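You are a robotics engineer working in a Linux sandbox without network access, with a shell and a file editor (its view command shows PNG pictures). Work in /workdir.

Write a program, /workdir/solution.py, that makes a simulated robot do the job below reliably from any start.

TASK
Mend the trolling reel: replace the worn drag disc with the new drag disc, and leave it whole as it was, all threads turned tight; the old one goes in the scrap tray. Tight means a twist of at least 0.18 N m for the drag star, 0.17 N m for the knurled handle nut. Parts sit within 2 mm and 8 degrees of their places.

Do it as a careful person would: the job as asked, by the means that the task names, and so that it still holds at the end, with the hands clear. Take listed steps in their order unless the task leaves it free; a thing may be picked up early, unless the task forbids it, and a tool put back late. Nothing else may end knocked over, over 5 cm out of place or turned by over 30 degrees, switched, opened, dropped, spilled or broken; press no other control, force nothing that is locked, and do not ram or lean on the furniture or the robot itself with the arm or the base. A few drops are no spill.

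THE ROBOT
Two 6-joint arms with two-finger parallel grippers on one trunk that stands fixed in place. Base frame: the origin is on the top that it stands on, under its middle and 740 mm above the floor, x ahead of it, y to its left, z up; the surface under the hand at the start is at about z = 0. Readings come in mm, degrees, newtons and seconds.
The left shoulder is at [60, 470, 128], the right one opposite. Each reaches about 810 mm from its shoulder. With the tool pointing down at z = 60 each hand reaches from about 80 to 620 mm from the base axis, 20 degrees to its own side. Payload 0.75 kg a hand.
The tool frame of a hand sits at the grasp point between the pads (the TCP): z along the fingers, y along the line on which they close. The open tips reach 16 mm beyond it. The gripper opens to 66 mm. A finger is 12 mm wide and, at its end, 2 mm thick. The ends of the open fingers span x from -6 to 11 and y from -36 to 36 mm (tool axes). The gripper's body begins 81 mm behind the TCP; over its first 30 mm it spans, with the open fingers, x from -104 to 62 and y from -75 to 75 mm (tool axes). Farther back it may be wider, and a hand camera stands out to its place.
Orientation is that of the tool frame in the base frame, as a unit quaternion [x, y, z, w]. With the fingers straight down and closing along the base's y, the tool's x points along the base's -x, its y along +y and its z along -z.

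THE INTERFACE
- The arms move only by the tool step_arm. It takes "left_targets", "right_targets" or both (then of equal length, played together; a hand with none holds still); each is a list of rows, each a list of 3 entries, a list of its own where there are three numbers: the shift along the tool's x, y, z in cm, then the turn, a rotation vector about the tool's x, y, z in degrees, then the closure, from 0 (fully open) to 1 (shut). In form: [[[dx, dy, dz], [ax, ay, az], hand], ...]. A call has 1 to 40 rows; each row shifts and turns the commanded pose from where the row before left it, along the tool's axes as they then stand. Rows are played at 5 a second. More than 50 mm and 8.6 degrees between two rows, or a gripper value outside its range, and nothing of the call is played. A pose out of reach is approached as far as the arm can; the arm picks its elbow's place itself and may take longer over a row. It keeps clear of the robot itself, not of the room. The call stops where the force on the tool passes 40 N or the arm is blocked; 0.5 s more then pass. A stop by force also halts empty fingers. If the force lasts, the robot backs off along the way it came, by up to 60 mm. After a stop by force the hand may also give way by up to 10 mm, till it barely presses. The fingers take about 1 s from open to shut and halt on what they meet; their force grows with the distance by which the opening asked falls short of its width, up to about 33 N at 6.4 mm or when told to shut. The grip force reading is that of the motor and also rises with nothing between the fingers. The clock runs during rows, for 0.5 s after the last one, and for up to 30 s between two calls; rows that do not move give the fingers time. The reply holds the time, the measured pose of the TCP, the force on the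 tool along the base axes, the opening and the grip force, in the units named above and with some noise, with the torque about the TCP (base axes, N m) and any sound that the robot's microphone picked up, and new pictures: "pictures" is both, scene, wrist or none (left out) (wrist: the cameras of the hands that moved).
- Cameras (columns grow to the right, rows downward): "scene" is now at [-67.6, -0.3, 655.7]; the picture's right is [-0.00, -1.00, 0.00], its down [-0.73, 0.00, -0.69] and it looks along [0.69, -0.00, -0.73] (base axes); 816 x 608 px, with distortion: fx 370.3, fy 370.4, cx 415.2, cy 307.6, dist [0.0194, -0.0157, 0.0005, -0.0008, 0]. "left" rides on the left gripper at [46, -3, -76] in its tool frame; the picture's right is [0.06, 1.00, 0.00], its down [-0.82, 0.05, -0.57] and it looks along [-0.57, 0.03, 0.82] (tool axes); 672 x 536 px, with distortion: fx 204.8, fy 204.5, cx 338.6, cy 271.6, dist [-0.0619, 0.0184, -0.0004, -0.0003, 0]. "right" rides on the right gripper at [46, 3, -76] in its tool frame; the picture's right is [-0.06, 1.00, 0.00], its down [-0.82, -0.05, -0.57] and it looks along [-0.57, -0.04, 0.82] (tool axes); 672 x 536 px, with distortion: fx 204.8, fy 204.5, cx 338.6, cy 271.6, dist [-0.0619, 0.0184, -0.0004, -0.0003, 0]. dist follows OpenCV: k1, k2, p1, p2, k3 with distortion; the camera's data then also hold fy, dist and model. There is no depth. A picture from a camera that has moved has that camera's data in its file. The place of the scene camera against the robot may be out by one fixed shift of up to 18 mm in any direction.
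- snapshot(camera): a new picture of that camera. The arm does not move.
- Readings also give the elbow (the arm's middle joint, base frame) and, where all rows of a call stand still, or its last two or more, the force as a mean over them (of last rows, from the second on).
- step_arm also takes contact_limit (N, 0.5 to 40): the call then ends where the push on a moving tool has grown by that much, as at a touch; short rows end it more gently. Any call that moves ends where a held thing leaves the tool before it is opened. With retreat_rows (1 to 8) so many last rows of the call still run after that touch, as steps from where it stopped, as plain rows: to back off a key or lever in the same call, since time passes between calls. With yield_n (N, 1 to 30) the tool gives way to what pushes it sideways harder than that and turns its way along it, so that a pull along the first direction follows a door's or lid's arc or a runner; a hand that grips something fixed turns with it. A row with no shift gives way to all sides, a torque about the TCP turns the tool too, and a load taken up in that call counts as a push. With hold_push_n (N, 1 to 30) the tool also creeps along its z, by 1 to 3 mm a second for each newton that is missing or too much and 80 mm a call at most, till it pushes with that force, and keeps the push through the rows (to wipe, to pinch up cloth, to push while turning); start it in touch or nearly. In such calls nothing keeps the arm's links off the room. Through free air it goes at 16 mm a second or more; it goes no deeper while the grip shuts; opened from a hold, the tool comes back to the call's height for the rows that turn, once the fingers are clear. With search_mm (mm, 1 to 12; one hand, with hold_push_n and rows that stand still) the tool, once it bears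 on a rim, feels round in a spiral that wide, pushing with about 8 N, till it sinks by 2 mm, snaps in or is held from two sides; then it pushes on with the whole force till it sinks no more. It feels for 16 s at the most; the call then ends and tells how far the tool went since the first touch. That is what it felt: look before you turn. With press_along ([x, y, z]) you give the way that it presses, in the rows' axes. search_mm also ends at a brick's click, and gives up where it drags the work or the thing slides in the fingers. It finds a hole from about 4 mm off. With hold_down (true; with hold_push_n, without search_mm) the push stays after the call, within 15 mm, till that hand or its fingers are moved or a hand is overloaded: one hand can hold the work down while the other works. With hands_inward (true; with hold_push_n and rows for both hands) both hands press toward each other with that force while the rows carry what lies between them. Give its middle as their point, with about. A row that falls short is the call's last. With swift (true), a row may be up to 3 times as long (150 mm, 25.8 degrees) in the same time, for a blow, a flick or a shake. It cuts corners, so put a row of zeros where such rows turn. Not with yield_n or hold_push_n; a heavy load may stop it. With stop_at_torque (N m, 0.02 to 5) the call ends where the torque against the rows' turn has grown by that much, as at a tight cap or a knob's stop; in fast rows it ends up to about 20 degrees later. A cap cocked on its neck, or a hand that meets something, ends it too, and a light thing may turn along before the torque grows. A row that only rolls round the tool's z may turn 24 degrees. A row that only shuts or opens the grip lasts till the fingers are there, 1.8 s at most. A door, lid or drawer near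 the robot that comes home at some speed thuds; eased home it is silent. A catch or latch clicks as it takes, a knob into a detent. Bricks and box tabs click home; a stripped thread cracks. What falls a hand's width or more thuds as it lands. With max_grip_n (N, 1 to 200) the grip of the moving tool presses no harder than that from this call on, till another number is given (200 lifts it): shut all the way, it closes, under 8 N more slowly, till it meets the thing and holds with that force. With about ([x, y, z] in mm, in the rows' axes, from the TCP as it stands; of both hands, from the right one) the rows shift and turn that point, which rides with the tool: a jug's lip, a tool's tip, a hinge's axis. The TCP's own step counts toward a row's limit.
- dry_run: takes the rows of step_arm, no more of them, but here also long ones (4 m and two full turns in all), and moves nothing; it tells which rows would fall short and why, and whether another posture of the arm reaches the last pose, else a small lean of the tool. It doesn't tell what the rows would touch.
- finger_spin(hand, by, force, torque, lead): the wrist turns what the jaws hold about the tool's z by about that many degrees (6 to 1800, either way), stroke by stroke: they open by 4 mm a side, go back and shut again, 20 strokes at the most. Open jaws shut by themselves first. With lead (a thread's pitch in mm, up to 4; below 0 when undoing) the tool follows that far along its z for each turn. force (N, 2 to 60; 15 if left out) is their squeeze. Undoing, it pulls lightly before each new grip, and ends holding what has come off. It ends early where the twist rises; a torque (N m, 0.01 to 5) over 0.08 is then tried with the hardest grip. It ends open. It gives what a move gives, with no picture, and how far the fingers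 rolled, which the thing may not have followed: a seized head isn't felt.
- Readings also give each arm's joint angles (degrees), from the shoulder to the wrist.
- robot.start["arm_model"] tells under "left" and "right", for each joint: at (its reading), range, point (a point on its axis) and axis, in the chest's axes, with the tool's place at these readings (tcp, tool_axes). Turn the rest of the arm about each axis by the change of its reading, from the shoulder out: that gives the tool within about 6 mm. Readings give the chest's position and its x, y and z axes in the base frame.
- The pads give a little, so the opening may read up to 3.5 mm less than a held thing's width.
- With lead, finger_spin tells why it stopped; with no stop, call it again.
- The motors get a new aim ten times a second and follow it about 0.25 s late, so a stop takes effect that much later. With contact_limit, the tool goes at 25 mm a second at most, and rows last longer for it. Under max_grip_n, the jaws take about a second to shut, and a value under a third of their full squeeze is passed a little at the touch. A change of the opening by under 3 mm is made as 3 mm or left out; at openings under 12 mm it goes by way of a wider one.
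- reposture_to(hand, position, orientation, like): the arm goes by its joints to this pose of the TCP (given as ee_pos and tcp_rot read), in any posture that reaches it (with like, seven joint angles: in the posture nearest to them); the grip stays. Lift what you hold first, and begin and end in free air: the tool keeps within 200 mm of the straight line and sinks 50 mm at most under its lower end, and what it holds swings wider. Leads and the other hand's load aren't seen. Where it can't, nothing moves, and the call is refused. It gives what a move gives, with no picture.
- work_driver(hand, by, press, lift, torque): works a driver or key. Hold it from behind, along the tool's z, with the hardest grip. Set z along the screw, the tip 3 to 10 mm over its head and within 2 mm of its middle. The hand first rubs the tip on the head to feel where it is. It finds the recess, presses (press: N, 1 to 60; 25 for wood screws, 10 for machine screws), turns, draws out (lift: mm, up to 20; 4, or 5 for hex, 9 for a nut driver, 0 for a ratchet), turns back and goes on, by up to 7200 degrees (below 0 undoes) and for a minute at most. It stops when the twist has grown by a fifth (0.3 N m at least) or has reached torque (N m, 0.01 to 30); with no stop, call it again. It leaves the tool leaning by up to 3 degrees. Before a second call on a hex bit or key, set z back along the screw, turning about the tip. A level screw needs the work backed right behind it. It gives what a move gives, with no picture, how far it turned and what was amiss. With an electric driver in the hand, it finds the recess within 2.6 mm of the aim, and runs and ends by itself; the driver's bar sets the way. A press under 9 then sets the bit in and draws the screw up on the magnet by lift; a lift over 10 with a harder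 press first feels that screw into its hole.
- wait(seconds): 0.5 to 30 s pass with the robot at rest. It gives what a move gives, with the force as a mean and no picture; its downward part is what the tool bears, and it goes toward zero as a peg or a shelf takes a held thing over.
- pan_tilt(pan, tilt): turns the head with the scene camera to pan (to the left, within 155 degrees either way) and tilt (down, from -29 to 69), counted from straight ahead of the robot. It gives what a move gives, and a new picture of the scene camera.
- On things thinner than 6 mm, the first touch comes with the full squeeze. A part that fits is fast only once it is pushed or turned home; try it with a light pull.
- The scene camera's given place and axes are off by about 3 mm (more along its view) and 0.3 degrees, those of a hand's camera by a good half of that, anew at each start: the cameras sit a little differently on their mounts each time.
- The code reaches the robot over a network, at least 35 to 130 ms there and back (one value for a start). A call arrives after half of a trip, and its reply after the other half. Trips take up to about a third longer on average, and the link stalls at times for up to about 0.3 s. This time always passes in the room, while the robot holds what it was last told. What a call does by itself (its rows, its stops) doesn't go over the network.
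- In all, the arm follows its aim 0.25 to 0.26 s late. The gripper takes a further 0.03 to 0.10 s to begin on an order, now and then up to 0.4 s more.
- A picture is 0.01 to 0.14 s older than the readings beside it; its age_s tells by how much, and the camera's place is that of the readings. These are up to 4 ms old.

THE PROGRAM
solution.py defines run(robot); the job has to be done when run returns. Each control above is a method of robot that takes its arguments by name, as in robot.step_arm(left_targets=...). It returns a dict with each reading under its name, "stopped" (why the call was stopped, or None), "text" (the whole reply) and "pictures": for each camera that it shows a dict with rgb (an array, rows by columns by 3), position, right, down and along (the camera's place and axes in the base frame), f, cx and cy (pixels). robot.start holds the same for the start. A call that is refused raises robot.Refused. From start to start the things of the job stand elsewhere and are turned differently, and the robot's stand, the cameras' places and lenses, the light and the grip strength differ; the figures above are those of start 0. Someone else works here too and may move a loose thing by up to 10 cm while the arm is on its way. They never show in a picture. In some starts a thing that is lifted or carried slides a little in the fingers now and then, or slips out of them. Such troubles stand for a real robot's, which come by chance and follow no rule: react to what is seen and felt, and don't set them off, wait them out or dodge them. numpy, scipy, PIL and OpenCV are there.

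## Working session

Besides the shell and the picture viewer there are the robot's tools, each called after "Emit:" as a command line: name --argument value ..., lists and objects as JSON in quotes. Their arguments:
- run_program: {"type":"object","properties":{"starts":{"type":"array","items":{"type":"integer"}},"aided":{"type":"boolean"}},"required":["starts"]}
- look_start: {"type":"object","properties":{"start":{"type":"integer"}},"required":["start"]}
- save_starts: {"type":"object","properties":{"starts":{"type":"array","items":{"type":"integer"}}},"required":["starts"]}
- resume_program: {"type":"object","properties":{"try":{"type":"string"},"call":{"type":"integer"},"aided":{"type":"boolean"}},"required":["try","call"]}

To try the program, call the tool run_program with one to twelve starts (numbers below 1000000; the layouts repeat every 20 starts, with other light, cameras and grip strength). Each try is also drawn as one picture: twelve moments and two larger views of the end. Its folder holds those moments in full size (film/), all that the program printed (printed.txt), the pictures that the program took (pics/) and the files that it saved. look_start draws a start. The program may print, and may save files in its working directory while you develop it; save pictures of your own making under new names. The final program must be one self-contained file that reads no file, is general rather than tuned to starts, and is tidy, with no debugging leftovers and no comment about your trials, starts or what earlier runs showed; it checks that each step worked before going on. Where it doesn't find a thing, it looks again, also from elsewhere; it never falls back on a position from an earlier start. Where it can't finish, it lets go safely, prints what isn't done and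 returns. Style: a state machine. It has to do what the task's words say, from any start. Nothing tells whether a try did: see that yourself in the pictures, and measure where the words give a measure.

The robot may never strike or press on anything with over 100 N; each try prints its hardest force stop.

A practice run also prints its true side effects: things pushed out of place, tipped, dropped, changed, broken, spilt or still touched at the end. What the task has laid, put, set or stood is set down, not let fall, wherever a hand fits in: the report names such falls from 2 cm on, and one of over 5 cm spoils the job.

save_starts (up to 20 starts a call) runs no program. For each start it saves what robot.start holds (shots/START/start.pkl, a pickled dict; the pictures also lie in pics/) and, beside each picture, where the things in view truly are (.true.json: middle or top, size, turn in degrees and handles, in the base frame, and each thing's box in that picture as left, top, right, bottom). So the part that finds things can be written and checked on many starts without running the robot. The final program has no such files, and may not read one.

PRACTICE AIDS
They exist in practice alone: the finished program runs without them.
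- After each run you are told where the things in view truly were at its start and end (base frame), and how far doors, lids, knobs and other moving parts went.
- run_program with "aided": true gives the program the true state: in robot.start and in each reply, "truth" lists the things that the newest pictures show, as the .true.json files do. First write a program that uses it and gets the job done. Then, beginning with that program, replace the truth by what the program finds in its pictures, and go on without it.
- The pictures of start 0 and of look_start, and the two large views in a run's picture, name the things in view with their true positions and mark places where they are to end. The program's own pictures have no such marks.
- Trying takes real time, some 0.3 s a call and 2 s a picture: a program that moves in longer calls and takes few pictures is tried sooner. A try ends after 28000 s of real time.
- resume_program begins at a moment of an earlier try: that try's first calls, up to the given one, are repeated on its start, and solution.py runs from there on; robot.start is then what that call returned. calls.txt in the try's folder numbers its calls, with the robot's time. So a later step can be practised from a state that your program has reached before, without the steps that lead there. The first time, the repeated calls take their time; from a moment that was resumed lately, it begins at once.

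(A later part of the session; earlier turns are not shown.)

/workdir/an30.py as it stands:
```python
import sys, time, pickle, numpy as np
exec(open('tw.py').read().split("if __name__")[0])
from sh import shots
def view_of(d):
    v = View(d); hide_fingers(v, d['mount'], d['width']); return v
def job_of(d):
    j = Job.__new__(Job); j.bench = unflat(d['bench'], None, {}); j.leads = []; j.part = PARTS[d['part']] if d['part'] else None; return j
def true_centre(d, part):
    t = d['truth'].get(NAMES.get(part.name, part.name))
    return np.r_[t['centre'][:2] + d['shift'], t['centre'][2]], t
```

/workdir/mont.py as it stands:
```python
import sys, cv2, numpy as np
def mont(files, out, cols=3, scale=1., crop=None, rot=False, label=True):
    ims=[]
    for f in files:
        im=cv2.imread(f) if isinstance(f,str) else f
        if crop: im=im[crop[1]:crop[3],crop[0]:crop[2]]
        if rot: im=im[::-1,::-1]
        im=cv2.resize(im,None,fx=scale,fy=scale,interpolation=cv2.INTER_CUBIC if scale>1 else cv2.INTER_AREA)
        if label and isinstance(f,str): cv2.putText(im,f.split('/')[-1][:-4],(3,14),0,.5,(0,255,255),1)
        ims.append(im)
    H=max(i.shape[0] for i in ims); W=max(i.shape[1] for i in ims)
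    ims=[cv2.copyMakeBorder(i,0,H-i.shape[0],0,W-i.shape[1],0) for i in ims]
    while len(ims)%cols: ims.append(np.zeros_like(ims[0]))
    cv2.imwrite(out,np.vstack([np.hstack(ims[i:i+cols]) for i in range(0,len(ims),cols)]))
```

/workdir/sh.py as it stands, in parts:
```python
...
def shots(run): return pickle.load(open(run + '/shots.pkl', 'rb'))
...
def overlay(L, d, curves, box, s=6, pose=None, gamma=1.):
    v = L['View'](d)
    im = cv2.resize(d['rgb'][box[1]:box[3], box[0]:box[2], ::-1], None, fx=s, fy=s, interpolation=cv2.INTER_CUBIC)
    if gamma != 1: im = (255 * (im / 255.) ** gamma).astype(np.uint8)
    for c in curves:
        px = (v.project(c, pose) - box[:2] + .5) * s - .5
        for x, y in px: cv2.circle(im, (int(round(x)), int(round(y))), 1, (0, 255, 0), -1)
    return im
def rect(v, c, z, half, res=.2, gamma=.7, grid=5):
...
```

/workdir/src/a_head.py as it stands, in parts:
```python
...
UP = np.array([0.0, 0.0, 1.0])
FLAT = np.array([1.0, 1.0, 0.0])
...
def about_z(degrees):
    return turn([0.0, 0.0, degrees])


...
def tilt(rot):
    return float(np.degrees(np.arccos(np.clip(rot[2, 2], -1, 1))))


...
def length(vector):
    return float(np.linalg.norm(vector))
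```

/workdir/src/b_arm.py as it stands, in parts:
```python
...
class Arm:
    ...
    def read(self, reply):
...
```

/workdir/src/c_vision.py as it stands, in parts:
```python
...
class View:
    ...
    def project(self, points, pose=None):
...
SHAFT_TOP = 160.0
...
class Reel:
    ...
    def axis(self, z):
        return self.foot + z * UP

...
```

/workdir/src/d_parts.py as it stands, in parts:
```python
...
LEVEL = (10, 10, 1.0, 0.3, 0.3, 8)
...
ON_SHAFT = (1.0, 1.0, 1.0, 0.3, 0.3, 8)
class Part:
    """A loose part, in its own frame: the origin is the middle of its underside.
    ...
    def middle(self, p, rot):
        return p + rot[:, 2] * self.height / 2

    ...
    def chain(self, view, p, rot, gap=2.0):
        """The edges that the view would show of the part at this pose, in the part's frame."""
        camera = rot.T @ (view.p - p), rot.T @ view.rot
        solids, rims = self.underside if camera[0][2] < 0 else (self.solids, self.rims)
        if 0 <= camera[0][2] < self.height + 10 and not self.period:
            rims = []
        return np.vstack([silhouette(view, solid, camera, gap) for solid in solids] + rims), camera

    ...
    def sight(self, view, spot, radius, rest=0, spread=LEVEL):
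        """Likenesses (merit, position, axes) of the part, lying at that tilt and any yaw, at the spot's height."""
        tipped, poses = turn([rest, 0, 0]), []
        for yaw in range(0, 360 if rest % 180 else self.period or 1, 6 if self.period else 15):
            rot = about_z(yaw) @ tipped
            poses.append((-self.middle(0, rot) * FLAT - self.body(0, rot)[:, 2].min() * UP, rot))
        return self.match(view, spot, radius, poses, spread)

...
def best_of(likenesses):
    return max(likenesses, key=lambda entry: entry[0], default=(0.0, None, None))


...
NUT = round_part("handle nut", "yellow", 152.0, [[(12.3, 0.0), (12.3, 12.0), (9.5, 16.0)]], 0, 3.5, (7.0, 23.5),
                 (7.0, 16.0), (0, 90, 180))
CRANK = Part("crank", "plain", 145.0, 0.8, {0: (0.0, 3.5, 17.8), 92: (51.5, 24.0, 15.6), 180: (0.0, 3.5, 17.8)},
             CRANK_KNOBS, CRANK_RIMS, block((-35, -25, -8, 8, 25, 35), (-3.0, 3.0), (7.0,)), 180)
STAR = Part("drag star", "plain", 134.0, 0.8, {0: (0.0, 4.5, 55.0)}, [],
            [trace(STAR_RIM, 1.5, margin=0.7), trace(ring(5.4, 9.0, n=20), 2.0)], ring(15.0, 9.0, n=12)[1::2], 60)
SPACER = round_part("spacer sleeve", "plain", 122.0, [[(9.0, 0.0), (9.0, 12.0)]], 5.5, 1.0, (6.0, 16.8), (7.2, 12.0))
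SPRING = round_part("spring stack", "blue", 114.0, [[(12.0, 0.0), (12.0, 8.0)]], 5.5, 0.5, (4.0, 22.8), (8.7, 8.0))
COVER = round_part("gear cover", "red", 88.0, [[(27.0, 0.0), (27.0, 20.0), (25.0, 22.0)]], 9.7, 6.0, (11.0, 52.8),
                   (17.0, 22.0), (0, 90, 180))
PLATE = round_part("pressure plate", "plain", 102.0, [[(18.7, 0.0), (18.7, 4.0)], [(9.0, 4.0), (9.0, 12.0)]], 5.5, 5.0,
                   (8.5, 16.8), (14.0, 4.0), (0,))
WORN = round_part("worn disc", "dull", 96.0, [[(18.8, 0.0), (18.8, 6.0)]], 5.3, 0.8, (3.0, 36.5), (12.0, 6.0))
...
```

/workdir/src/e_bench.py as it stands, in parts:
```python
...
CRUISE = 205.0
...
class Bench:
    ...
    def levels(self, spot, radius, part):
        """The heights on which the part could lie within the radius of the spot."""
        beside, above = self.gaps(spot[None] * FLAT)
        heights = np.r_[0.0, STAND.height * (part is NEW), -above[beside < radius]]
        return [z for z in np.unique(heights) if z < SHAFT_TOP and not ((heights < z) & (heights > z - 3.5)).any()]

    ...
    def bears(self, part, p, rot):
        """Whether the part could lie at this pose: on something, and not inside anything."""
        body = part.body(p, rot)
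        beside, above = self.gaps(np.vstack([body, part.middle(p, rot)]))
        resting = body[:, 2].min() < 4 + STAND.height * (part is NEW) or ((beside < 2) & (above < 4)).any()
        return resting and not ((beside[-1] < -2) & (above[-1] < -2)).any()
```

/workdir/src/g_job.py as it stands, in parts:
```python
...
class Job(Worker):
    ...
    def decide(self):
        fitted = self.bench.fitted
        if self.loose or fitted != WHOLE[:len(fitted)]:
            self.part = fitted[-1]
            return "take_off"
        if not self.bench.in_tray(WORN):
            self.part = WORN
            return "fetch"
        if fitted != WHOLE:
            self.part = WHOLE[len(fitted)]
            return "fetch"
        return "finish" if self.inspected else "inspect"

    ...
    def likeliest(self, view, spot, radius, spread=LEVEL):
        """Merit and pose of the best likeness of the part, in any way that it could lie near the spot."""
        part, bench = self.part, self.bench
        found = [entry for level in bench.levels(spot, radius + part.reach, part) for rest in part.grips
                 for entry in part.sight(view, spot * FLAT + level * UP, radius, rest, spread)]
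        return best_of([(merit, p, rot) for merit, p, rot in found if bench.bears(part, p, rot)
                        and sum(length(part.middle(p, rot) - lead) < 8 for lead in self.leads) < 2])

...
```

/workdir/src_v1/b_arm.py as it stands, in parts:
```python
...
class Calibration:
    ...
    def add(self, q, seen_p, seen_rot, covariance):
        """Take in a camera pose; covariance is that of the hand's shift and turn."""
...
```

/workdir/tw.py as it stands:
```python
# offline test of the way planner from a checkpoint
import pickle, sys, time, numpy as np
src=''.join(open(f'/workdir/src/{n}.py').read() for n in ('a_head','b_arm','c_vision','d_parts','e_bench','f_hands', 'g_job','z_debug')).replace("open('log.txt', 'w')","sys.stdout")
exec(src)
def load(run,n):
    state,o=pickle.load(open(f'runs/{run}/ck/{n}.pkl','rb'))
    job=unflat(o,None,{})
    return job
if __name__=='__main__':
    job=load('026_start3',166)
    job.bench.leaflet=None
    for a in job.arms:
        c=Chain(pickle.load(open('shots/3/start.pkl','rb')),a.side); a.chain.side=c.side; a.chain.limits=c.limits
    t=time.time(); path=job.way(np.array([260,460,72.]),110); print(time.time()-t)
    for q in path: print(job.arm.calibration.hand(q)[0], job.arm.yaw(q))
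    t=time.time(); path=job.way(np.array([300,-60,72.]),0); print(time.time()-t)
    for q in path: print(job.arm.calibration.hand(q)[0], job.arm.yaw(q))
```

View /workdir/v/a.png

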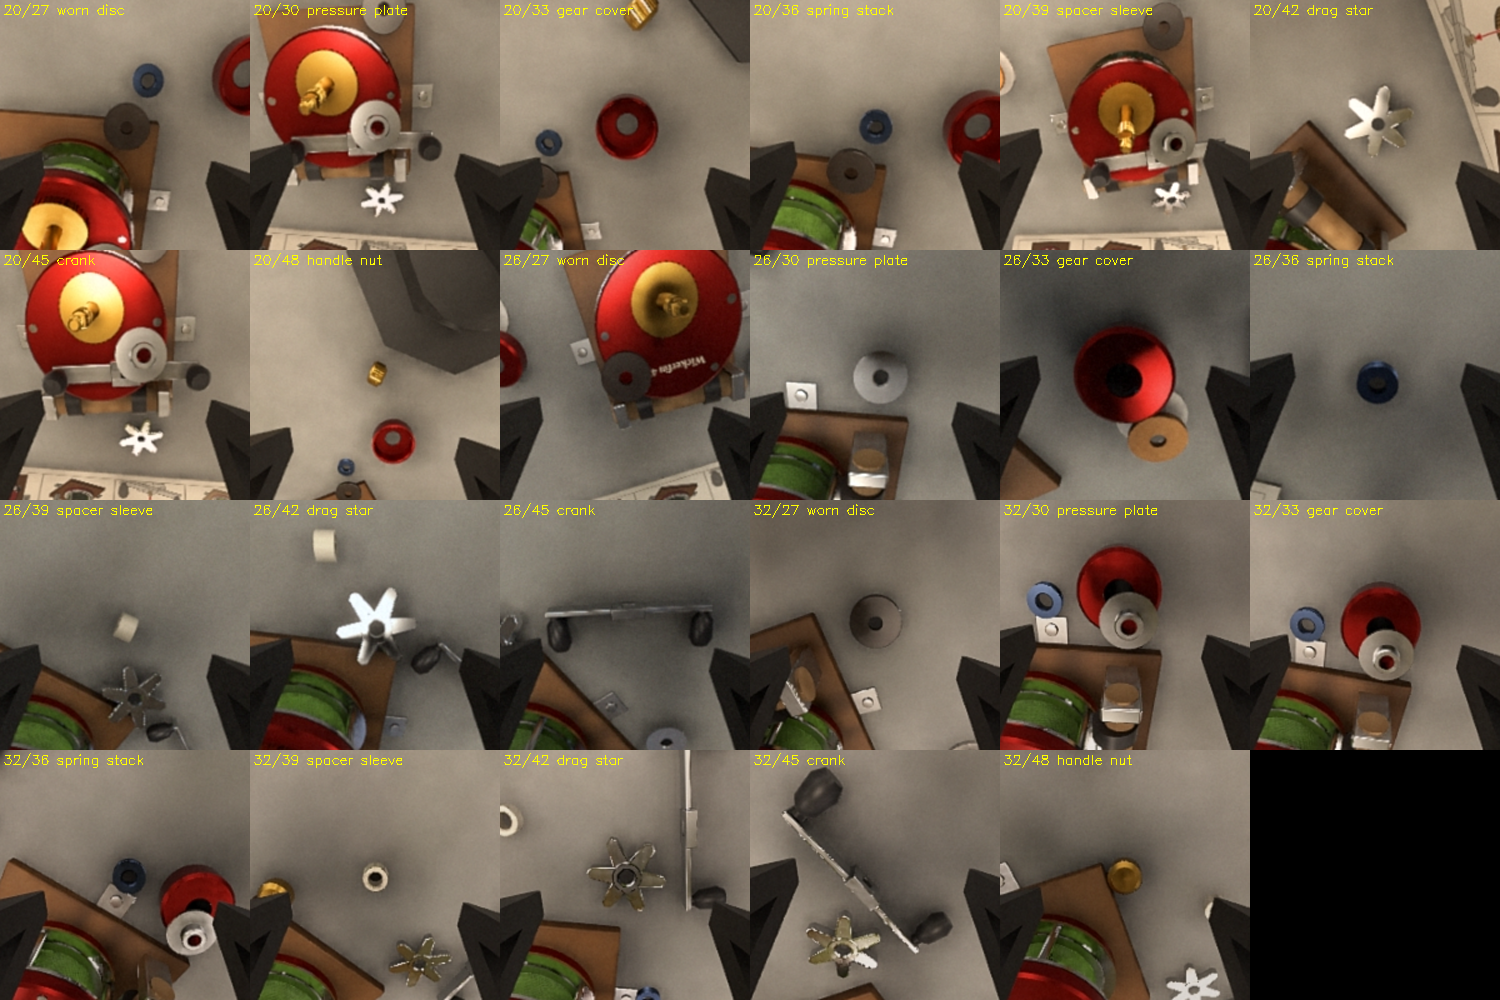

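```bash
cd /workdir; cat > an32.py <<'E'
exec(open('an30.py').read())
Part.candidates=Part.candidates; 
import io
def entries(j, v, spot, radius, spread=LEVEL):
    part,bench=j.part,j.bench
    return [e for level in bench.levels(spot, radius + part.reach, part) for rest in part.grips for e in part.sight(v, spot*FLAT+level*UP, radius, rest, spread) if bench.bears(part,e[1],e[2])]
for s in (20,26,32):
    for i,d in enumerate(shots(f'runs/031_start{s}')):
        if d.get('kind') in (0,1):
            v=view_of(d); j=job_of(d); j.bench.fitted=[]; part=j.part; c,t=true_centre(d,part); t0=time.time()
            E=entries(j,v,d['spot'],70 if d['kind']==0 else 20)
            near=[e for e in E if length((part.middle(e[1],e[2])-c)*FLAT)<6]; far=[e for e in E if length((part.middle(e[1],e[2])-c)*FLAT)>=6]
            b=best_of(near); f=best_of(far)
            print(s,i,d['kind'],part.name[:8],'z%.0f tilt %d'%(c[2],t['tilt']),'| true %.2f'%b[0], '' if b[1] is None else 'dz %.0f tilt %.0f'%(part.middle(b[1],b[2])[2]-c[2],tilt(b[2])),'| false %.2f'%f[0],'' if f[1] is None else '%s tilt %.0f'%(part.middle(f[1],f[2])-c,tilt(f[2])),'%.1fs'%(time.time()-t0))
E
python an32.py
```

```text
20 26 0 worn dis z15 tilt 0 | true 1.55 dz -1 tilt 0 | false 1.31 [ 3.3 -5.1 -9.9] tilt 0 3.8s
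20 27 1 worn dis z15 tilt 0 | true 1.71 dz -1 tilt 0 | false 0.00  0.3s
20 29 0 pressure z99 tilt 17 | true 1.53 dz 2 tilt 140 | false 1.69 [-75.8   9.2 -94.8] tilt 180 8.0s
20 30 1 pressure z99 tilt 17 | true 1.49 dz -2 tilt 180 | false 0.92 [ -4.5 -11.1   7.5] tilt 90 0.9s
20 32 0 gear cov z11 tilt 180 | true 1.49 dz -2 tilt 179 | false 0.84 [-4.9  8.4 14.5] tilt 90 2.5s
20 33 1 gear cov z11 tilt 180 | true 1.45 dz -3 tilt 180 | false 0.00  0.1s
20 35 0 spring s z4 tilt 180 | true 1.65 dz -2 tilt 0 | false 0.00  1.7s
20 36 1 spring s z4 tilt 180 | true 1.41 dz -1 tilt 0 | false 0.00  0.1s
20 38 0 spacer s z128 tilt 0 | true 0.00  | false 1.25 [ 32.4  33.6 -34.1] tilt 0 2.1s
20 39 1 spacer s z128 tilt 0 | true 0.00  | false 0.00  0.3s
20 41 0 drag sta z5 tilt 0 | true 1.09 dz 2 tilt 0 | false 0.77 [-73.6  10.   64.8] tilt 0 2.7s
20 42 1 drag sta z5 tilt 0 | true 1.53 dz 1 tilt 0 | false 0.00  0.1s
20 44 0 crank z103 tilt 0 | true 0.80 dz 1 tilt 1 | false 1.15 [-93.7 -40.6 -83.8] tilt 92 62.8s
20 45 1 crank z103 tilt 0 | true 0.93 dz 0 tilt 0 | false 0.77 [-8.  12.2  3. ] tilt 92 4.3s
20 47 0 handle n z12 tilt 90 | true 1.36 dz -0 tilt 90 | false 0.74 [-5.1  7.8 40.2] tilt 90 1.2s
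20 48 1 handle n z12 tilt 90 | true 1.42 dz -0 tilt 90 | false 0.99 [-12.3   3.4  35.6] tilt 180 0.2s
26 26 0 worn dis z91 tilt 0 | true 1.69 dz 0 tilt 0 | false 0.95 [ 43.   15.8 -56.1] tilt 90 6.3s
26 27 1 worn dis z91 tilt 0 | true 1.51 dz -1 tilt 0 | false 0.00  0.4s
26 29 0 pressure z6 tilt 180 | true 1.37 dz 4 tilt 140 | false 1.08 [ 12.4 -86.3  14.5] tilt 140 12.9s
26 30 1 pressure z6 tilt 180 | true 1.58 dz 4 tilt 140 | false 0.66 [-8.8 -0.  12.8] tilt 90 0.4s
26 32 0 gear cov z14 tilt 7 | true 1.44 dz -3 tilt 1 | false 0.93 [-3.1 -5.4  1. ] tilt 180 8.3s
26 33 1 gear cov z14 tilt 7 | true 1.54 dz -2 tilt 0 | false 0.83 [ -8.3 -10.4  26.6] tilt 90 0.7s
26 35 0 spring s z4 tilt 0 | true 1.77 dz 0 tilt 0 | false 0.61 [5.6 4.4 8.4] tilt 90 0.3s
26 36 1 spring s z4 tilt 0 | true 1.66 dz -1 tilt 0 | false 0.00  0.1s
26 38 0 spacer s z9 tilt 90 | true 1.18 dz -2 tilt 90 | false 0.87 [46.5 37.8 -2.8] tilt 0 1.3s
26 39 1 spacer s z9 tilt 90 | true 1.44 dz -2 tilt 90 | false 0.00  0.1s
26 41 0 drag sta z12 tilt 164 | true 1.09 dz 5 tilt 0 | false 0.71 [39.4  2.8 79.1] tilt 0 2.1s
26 42 1 drag sta z12 tilt 164 | true 1.35 dz 4 tilt 0 | false 0.00  0.2s
26 44 0 crank z9 tilt 92 | true 0.94 dz -2 tilt 92 | false 0.83 [-10.7 -19.2   1.1] tilt 93 41.3s
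26 45 1 crank z9 tilt 92 | true 0.78 dz 2 tilt 92 | false 0.00  2.4s
32 26 0 worn dis z3 tilt 0 | true 1.71 dz -1 tilt 0 | false 0.69 [-15.1  -6.7  15.7] tilt 90 1.0s
32 27 1 worn dis z3 tilt 0 | true 1.63 dz 2 tilt 0 | false 0.00  0.1s
32 29 0 pressure z28 tilt 0 | true 0.88 dz -21 tilt 180 | false 1.04 [  1.9 -78.9  -9.4] tilt 90 13.3s
32 30 1 pressure z28 tilt 0 | true 1.05 dz -14 tilt 140 | false 0.96 [  2.5  -7.4 -23.6] tilt 180 0.8s
32 32 0 gear cov z11 tilt 0 | true 0.82 dz -1 tilt 180 | false 1.02 [ 5.5 -4.3  3.1] tilt 0 8.5s
32 33 1 gear cov z11 tilt 0 | true 1.25 dz -1 tilt 0 | false 0.80 [ 5.7 -2.2 14.8] tilt 90 0.4s
32 35 0 spring s z4 tilt 180 | true 1.55 dz -1 tilt 0 | false 1.01 [5.  7.7 7.9] tilt 90 0.7s
32 36 1 spring s z4 tilt 180 | true 1.73 dz -0 tilt 0 | false 0.93 [-6.1 -1.3  8.2] tilt 90 0.1s
32 38 0 spacer s z6 tilt 180 | true 1.71 dz -1 tilt 0 | false 0.68 [ 53.1 -62.5   2.9] tilt 90 1.4s
32 39 1 spacer s z6 tilt 180 | true 1.78 dz -2 tilt 0 | false 0.00  0.1s
32 41 0 drag sta z5 tilt 180 | true 1.33 dz -0 tilt 0 | false 0.55 [12.9 40.  -0.3] tilt 0 1.6s
32 42 1 drag sta z5 tilt 180 | true 1.21 dz 0 tilt 0 | false 0.00  0.1s
32 44 0 crank z9 tilt 92 | true 1.03 dz -1 tilt 92 | false 0.78 [54.9  8.   6.5] tilt 0 38.5s
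32 45 1 crank z9 tilt 92 | true 0.80 dz 0 tilt 92 | false 0.57 [  7.9 -17.9   6.4] tilt 0 1.8s
32 47 0 handle n z8 tilt 0 | true 1.65 dz -0 tilt 0 | false 1.09 [47.  58.1 94.8] tilt 0 5.4s
32 48 1 handle n z8 tilt 0 | true 1.69 dz -1 tilt 0 | false 0.00  0.2s
```

```bash
cd /workdir; ls -d runs/03* runs/02[6-9]*; cat > an33.py <<'E'
exec(open('an30.py').read())
order=[NUT,CRANK,STAR,SPACER,SPRING,COVER,PLATE,WORN]
for run in sys.argv[1:]:
    S=shots('runs/'+run); seen=set()
    for i,d in enumerate(S):
        if ' take_off ' not in d['tag'] or d['load']: continue
        j=job_of(d); b=j.bench; part=j.part
        if part in seen or abs(d['hand'][0][2]-CRUISE)>4 or length((d['hand'][0]-b.reel.foot)*FLAT)>10 or (part is NUT and d['width']<30): continue
        seen.add(part); v=view_of(d); out=[]
        for q in (part, order[order.index(part)-1]) if part is not NUT else (part,):
            m,p,rot=best_of([f for z in np.arange(q.seat,SHAFT_TOP+1,2.) for f in q.sight(v,b.reel.axis(z),1,0,ON_SHAFT)])
            out.append('%-8s %.2f %s'%(q.name[:8],m,'' if p is None else p-b.reel.axis(q.seat)))
        print(run,i,'present',' | absent '.join('%-36s'%o for o in out))
E
python an33.py 030_start1 030_start7 030_start13 031_start20
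```

```text
runs/026_start2
runs/026_start3
runs/026_start4
runs/026_start5
runs/026_start6
runs/026_start7
runs/026_start8
runs/026_start9
runs/027_start0
runs/028_start1
runs/028_start10
runs/028_start11
runs/028_start12
runs/028_start13
runs/028_start14
runs/028_start19
runs/028_start2
runs/028_start7
runs/028_start9
runs/029_start0
runs/030_start1
runs/030_start13
runs/030_start5
runs/030_start7
runs/031_start20
runs/031_start23
runs/031_start26
runs/031_start29
runs/031_start32
030_start1 7 present handle n 1.53 [ 1.  -0.1 -0.2]      
030_start1 11 present crank    1.22 [ 1.2 -0.2 -0.5]       | absent handle n 0.00                       
030_start1 15 present drag sta 1.51 [-0.7 -0.1  2.7]       | absent crank    0.00                       
030_start1 22 present spacer s 1.61 [1.1 0.  1.5]          | absent drag sta 0.00                       
030_start1 26 present spring s 1.53 [0.4 0.1 2.4]          | absent spacer s 0.00                       
030_start1 30 present gear cov 1.61 [ 1.8 -0.1 -0.7]       | absent spring s 0.00                       
030_start1 34 present pressure 1.64 [0.6 0.2 2.7]          | absent gear cov 0.90 [ 1.9 -0.9 50.5]      
030_start1 38 present worn dis 1.46 [0.5 0.4 4.5]          | absent pressure 1.09 [0.1 0.8 0.6]         
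030_start7 7 present handle n 1.47 [1.  0.  0.6]         
030_start7 11 present crank    1.15 [ 0.2 -0.4  0. ]       | absent handle n 0.00                       
030_start7 15 present drag sta 1.29 [-1.2 -0.2  3.3]       | absent crank    0.00                       
030_start7 22 present spacer s 1.60 [ 0.  -0.1  3.4]       | absent drag sta 0.00                       
030_start7 26 present spring s 1.47 [-0.6 -0.4  7. ]       | absent spacer s 0.87 [-2.2  0.8  5.9]      
030_start7 30 present gear cov 1.61 [ 1.7  0.3 -0.2]       | absent spring s 0.00                       
030_start7 34 present pressure 1.40 [ 0.4 -0.4  4.9]       | absent gear cov 0.71 [ 2.  -1.5 48.1]      
030_start7 38 present worn dis 1.39 [ 1.4 -0.4  0.1]       | absent pressure 0.98 [ 0.5 -0.4 -0.5]      
030_start13 7 present handle n 1.45 [ 0.8 -0.1  1.2]      
030_start13 11 present crank    1.27 [ 1.1 -0.2 -0.3]       | absent handle n 0.00                       
030_start13 15 present drag sta 1.40 [-0.5  0.1  2.9]       | absent crank    0.00                       
030_start13 22 present spacer s 1.56 [1.2 0.1 1.3]          | absent drag sta 0.00                       
030_start13 26 present spring s 1.52 [-0.1 -0.   4.7]       | absent spacer s 0.85 [-0.4 -0.2  4.1]      
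030_start13 30 present gear cov 1.53 [ 1.6 -0.1 -0.9]       | absent spring s 0.00                       
030_start13 34 present pressure 1.51 [ 0.8 -0.1  2.7]       | absent gear cov 0.74 [ 1.8 -1.3 49.7]      
030_start13 38 present worn dis 1.44 [1.2 0.4 1.5]          | absent pressure 1.06 [ 0.6  0.4 -1.2]      
031_start20 7 present handle n 1.33 [ 0.5 -0.1  1.9]      
031_start20 9 present crank    1.12 [ 1.  -0.6 -0.4]       | absent handle n 0.00                       
031_start20 11 present drag sta 1.41 [-0.1  0.2  2.6]       | absent crank    0.00                       
031_start20 16 present spacer s 1.47 [-0.4 -0.1  6.7]       | absent drag sta 0.00                       
031_start20 18 present spring s 1.48 [-1.  -0.1  8.8]       | absent spacer s 0.82 [-1.2 -0.2  6. ]      
031_start20 20 present gear cov 1.24 [ 2.7 -0.3 -2. ]       | absent spring s 0.00                       
031_start20 22 present pressure 1.40 [0.1 0.1 5. ]          | absent gear cov 0.62 [ 1.1 -1.4 50.9]      
031_start20 24 present worn dis 1.42 [ 1.1 -0.2  3.3]       | absent pressure 0.99 [ 0.5 -0.1  1.8]      
```

```bash
cd /workdir; cat > an34.py <<'E'
exec(open('an30.py').read())
from mont import mont
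from sh import overlay
ims=[]
for s,i in ((32,45),(26,45),(20,45),(32,46)):
    d=shots(f'runs/031_start{s}')[i]; v=view_of(d); j=job_of(d); j.bench.fitted=[]; part=j.part; c,t=true_centre(d,part)
    m,p,rot=j.likeliest(v,c,10)
    u=v.project(c).astype(int); box=(u[0]-100,u[1]-90,u[0]+100,u[1]+90)
    ch=part.chain(v,p,rot)[0]
    ims.append(overlay(globals(),d,[ch[:,:3]@rot.T+p],np.array(box),4,gamma=.7)); print(m,p,tilt(rot))
mont(ims,'v/a.png',2)
E
python an34.py | grep -v likeliest
```

```text
0.8003485837290364 [168.4 238.7   9.7] 92.45659387742957
0.7839240102391494 [245.1 292.6  11.5] 91.85827106269625
0.9341370781262716 [337.  232.8  88.2] 0.4040468830778844
1.0359859665234885 [167.2 244.1   9.2] 91.88231135925491
```

View /workdir/v/a.png

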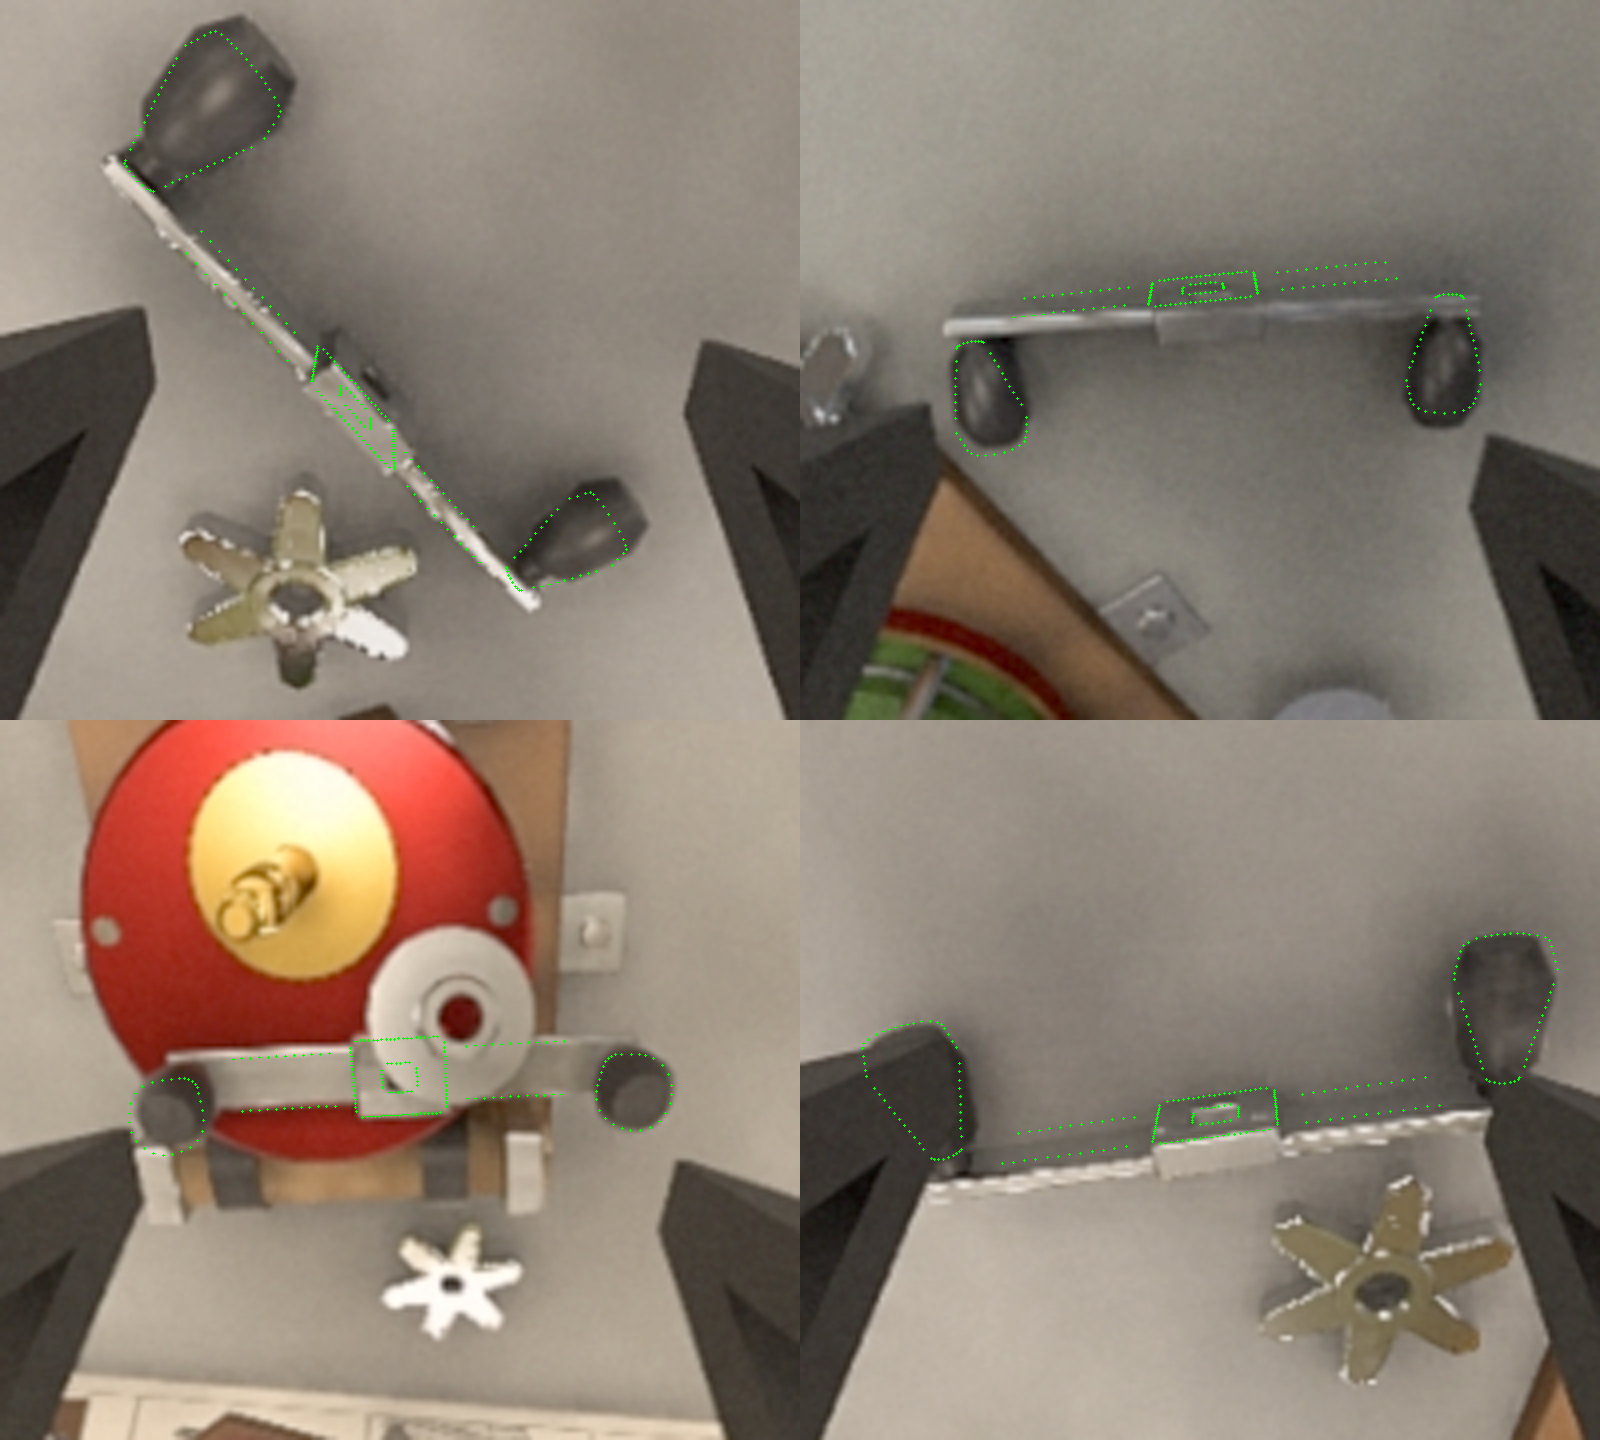

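```bash
cd /workdir; cat > an35.py <<'E'
exec(open('an30.py').read())
from mont import mont
ims=[]
for s,i in ((32,45),(26,45),(26,46)):
    d=shots(f'runs/031_start{s}')[i]; v=view_of(d); part=CRANK; c,t=true_centre(d,part); R=about_z(t['yaw'])
    for z in (8.7,15.6):
        res=.1; xs=np.arange(-70,70,res); ys=np.arange(-21,21,res)
        P=np.stack([*np.meshgrid(xs,-ys),np.zeros((len(ys),len(xs)))],-1)@R.T+np.r_[c[:2],z]
        im=cv2.remap(v.rgb[:,:,::-1].copy(),*v.project(P).astype(np.float32).transpose(2,0,1),cv2.INTER_CUBIC); im=(255*(im/255.)**.7).astype(np.uint8)
        for gx in range(-70,71,5):
            for gy in range(-20,21,5): cv2.circle(im,(int((gx+70)/res),int((gy+21)/res)),3 if gx==0 or gy==0 else 1,(0,255,0),-1)
        if (s,i,z) in ((32,45,8.7),(32,45,15.6),(26,45,8.7),(26,45,15.6)): ims.append(im)
mont(ims,'v/a.png',1)
E
python an35.py
```

```text
(no output)
```

View /workdir/v/a.png

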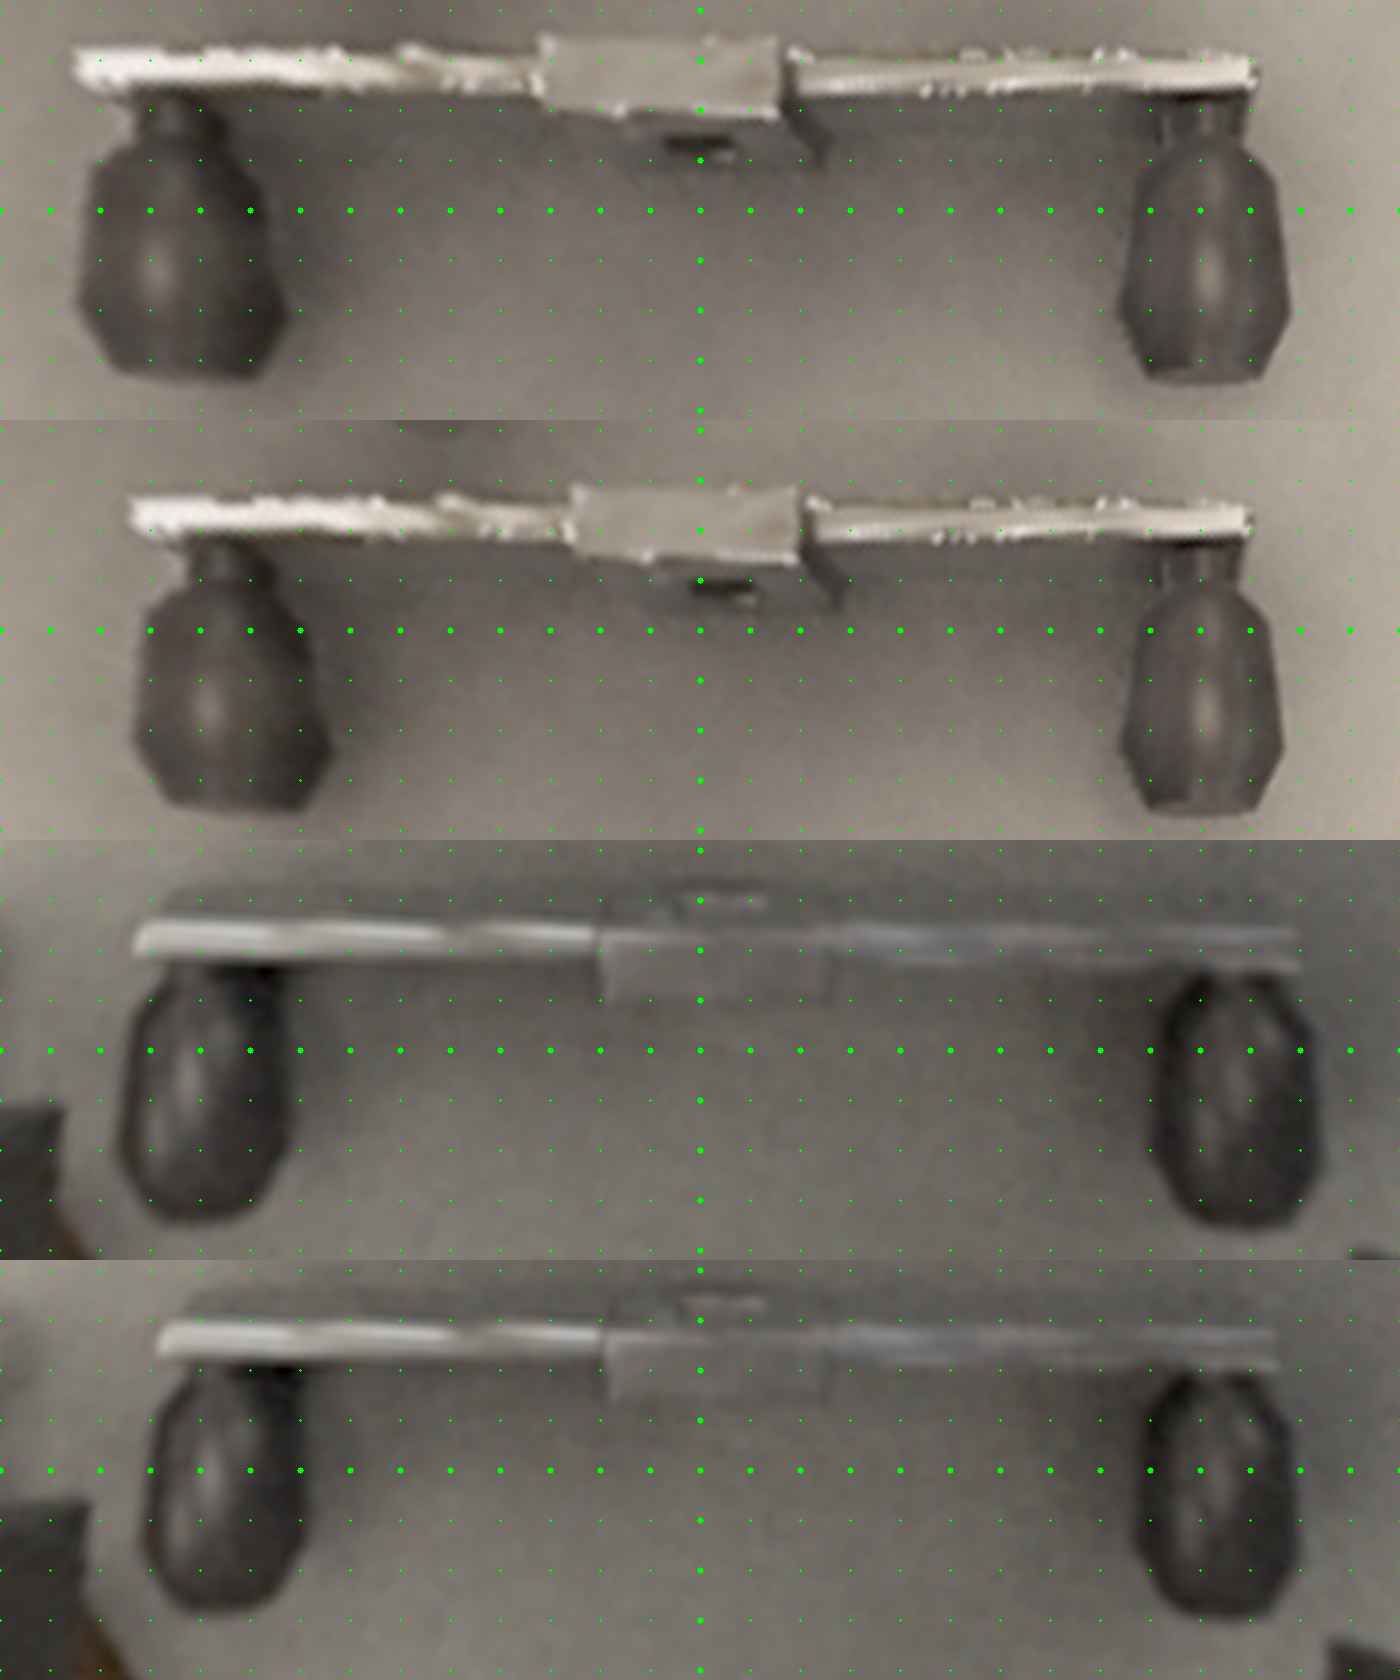

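```bash
cd /workdir; grep -n 'likeliest' runs/030_start5/log.txt | awk '{print}' | grep -B1 -A3 ' 1.70 ' | cut -c1-170 | head; cat > an36.py <<'E'
exec(open('an30.py').read())
from mont import mont
from sh import rect
ims=[]
for s,i in ((32,42),(32,43),(20,42),(26,42)):
    d=shots(f'runs/031_start{s}')[i]; v=view_of(d); c,t=true_centre(d,STAR)
    ims.append(rect(v,c,9 if s!=26 else c[2],(35,35),.15))
d=shots('runs/031_start32')[48-1]; v=view_of(d); c,t=true_centre(d,STAR); ims.append(rect(v,c,9,(35,35),.15))
d=shots('runs/031_start32')[45-1]; v=view_of(d); c,t=true_centre(d,STAR); ims.append(rect(v,c,4,(35,35),.15))
mont(ims,'v/a.png',3)
E
python an36.py
```

```text
181:    likeliest #64 [150.9 181.3   0. ] 70  1.70 [ 86.2 191.1   2.7] tilt 0 yaw -1 true [85.4 189 0] yaw -67 tilt 0
183:    likeliest #65 [ 86.2 191.1   8.7] 20  0.73 [ 89.  203.6  19. ] tilt 90 yaw -179 true [85.4 189 0] yaw -67 tilt 0
185:    likeliest #66 [150.9 281.3   0. ] 70  0.81 [179.1 237.5   8.5] tilt 0 yaw 0 true [85.4 189 0] yaw -67 tilt 0
187:    likeliest #67 [237.9 131.3   0. ] 70  1.36 [195.5  73.4  18.6] tilt 90 yaw -89 true [85.4 189 0] yaw -67 tilt 0
```

View /workdir/v/a.png

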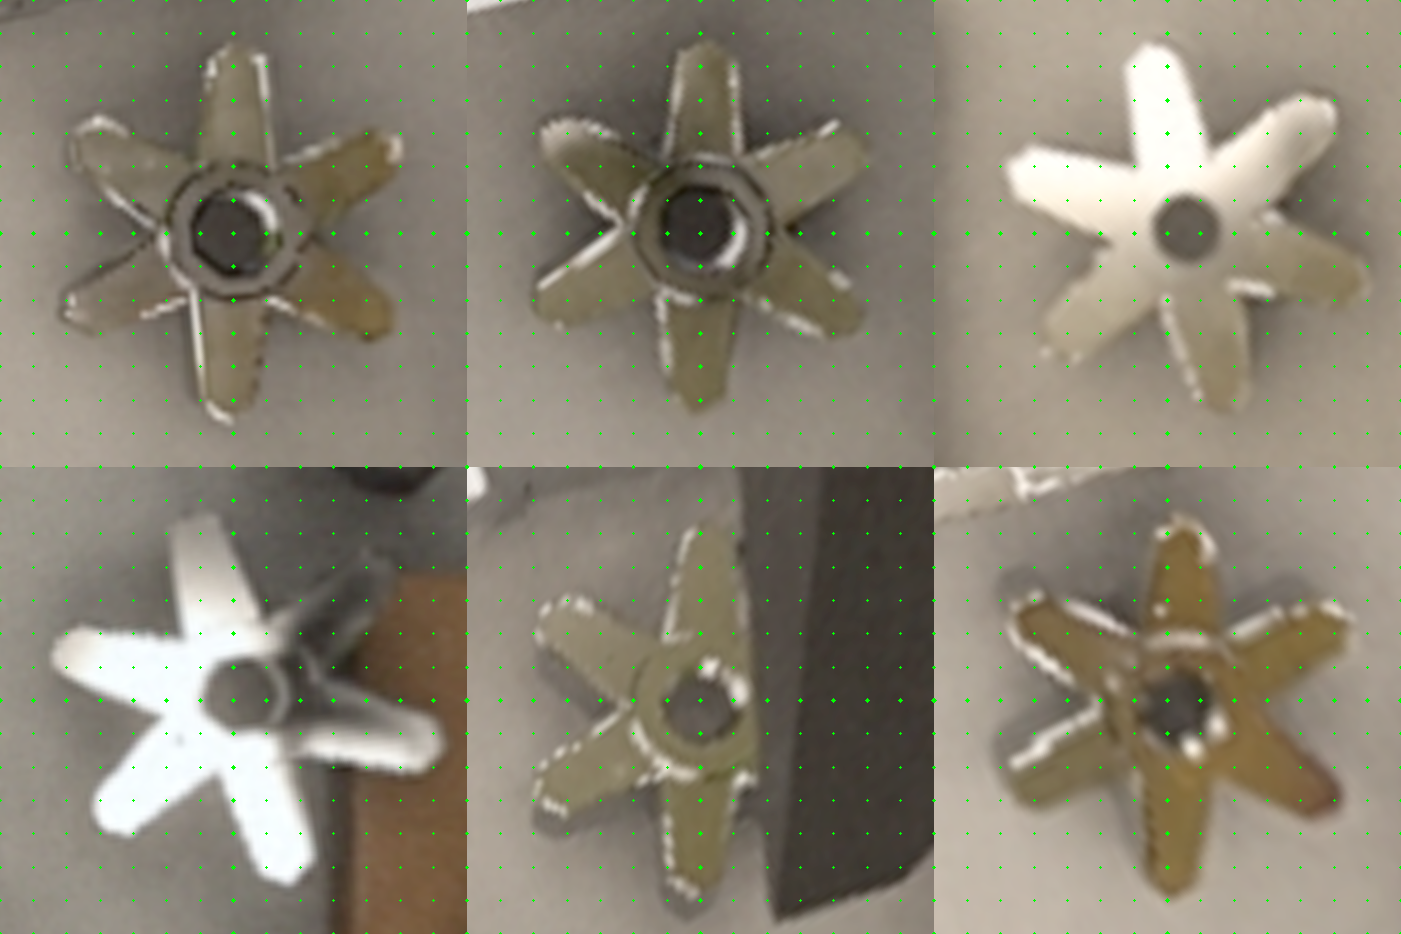

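```bash
cd /workdir; cat > an36.py <<'E'
exec(open('an30.py').read())
from mont import mont
from sh import rect
ims=[]
for r in ('030_start1','030_start7','030_start13','029_start0'):
    S=[d for d in shots('runs/'+r) if 'fetch drag' in d['tag'] or 'park drag' in d['tag'] and not d['load']]
    for d in S[-2:]:
        v=view_of(d); j=job_of(d); p,rot=j.bench.lying.get(STAR)
        ims.append(rect(v,p,9,(35,35),.2,grid=0))
mont(ims,'v/a.png',4)
E
python an36.py
```

```text
Traceback (most recent call last):
  File "/workdir/an36.py", line 6, in <module>
    S=[d for d in shots('runs/'+r) if 'fetch drag' in d['tag'] or 'park drag' in d['tag'] and not d['load']]
                  ~~~~~^^^^^^^^^^^
  File "/workdir/sh.py", line 6, in shots
    def shots(run): return pickle.load(open(run + '/shots.pkl', 'rb'))
                                       ~~~~^^^^^^^^^^^^^^^^^^^^^^^^^^
FileNotFoundError: [Errno 2] No such file or directory: 'runs/029_start0/shots.pkl'
```

View /workdir/v/a.png

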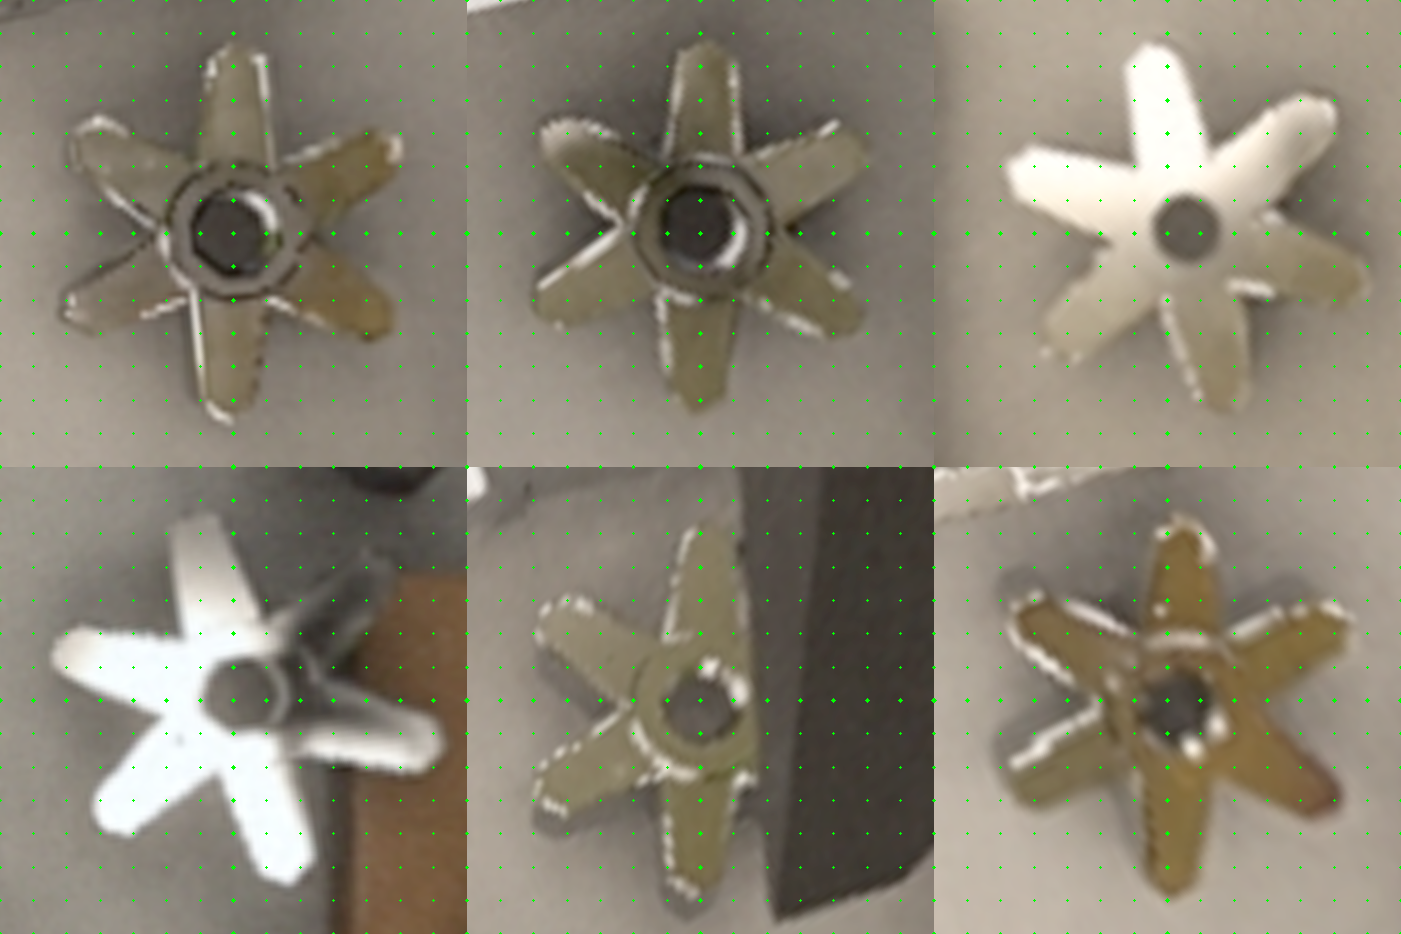

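```bash
cd /workdir; sed -i "s/,'029_start0'//" an36.py; sed -i "s/mont(ims,'v\/a.png',4)/mont(ims,'v\/a.png',6)/; s/,.2,grid/,.28,grid/" an36.py; python an36.py
```

```text
(no output)
```

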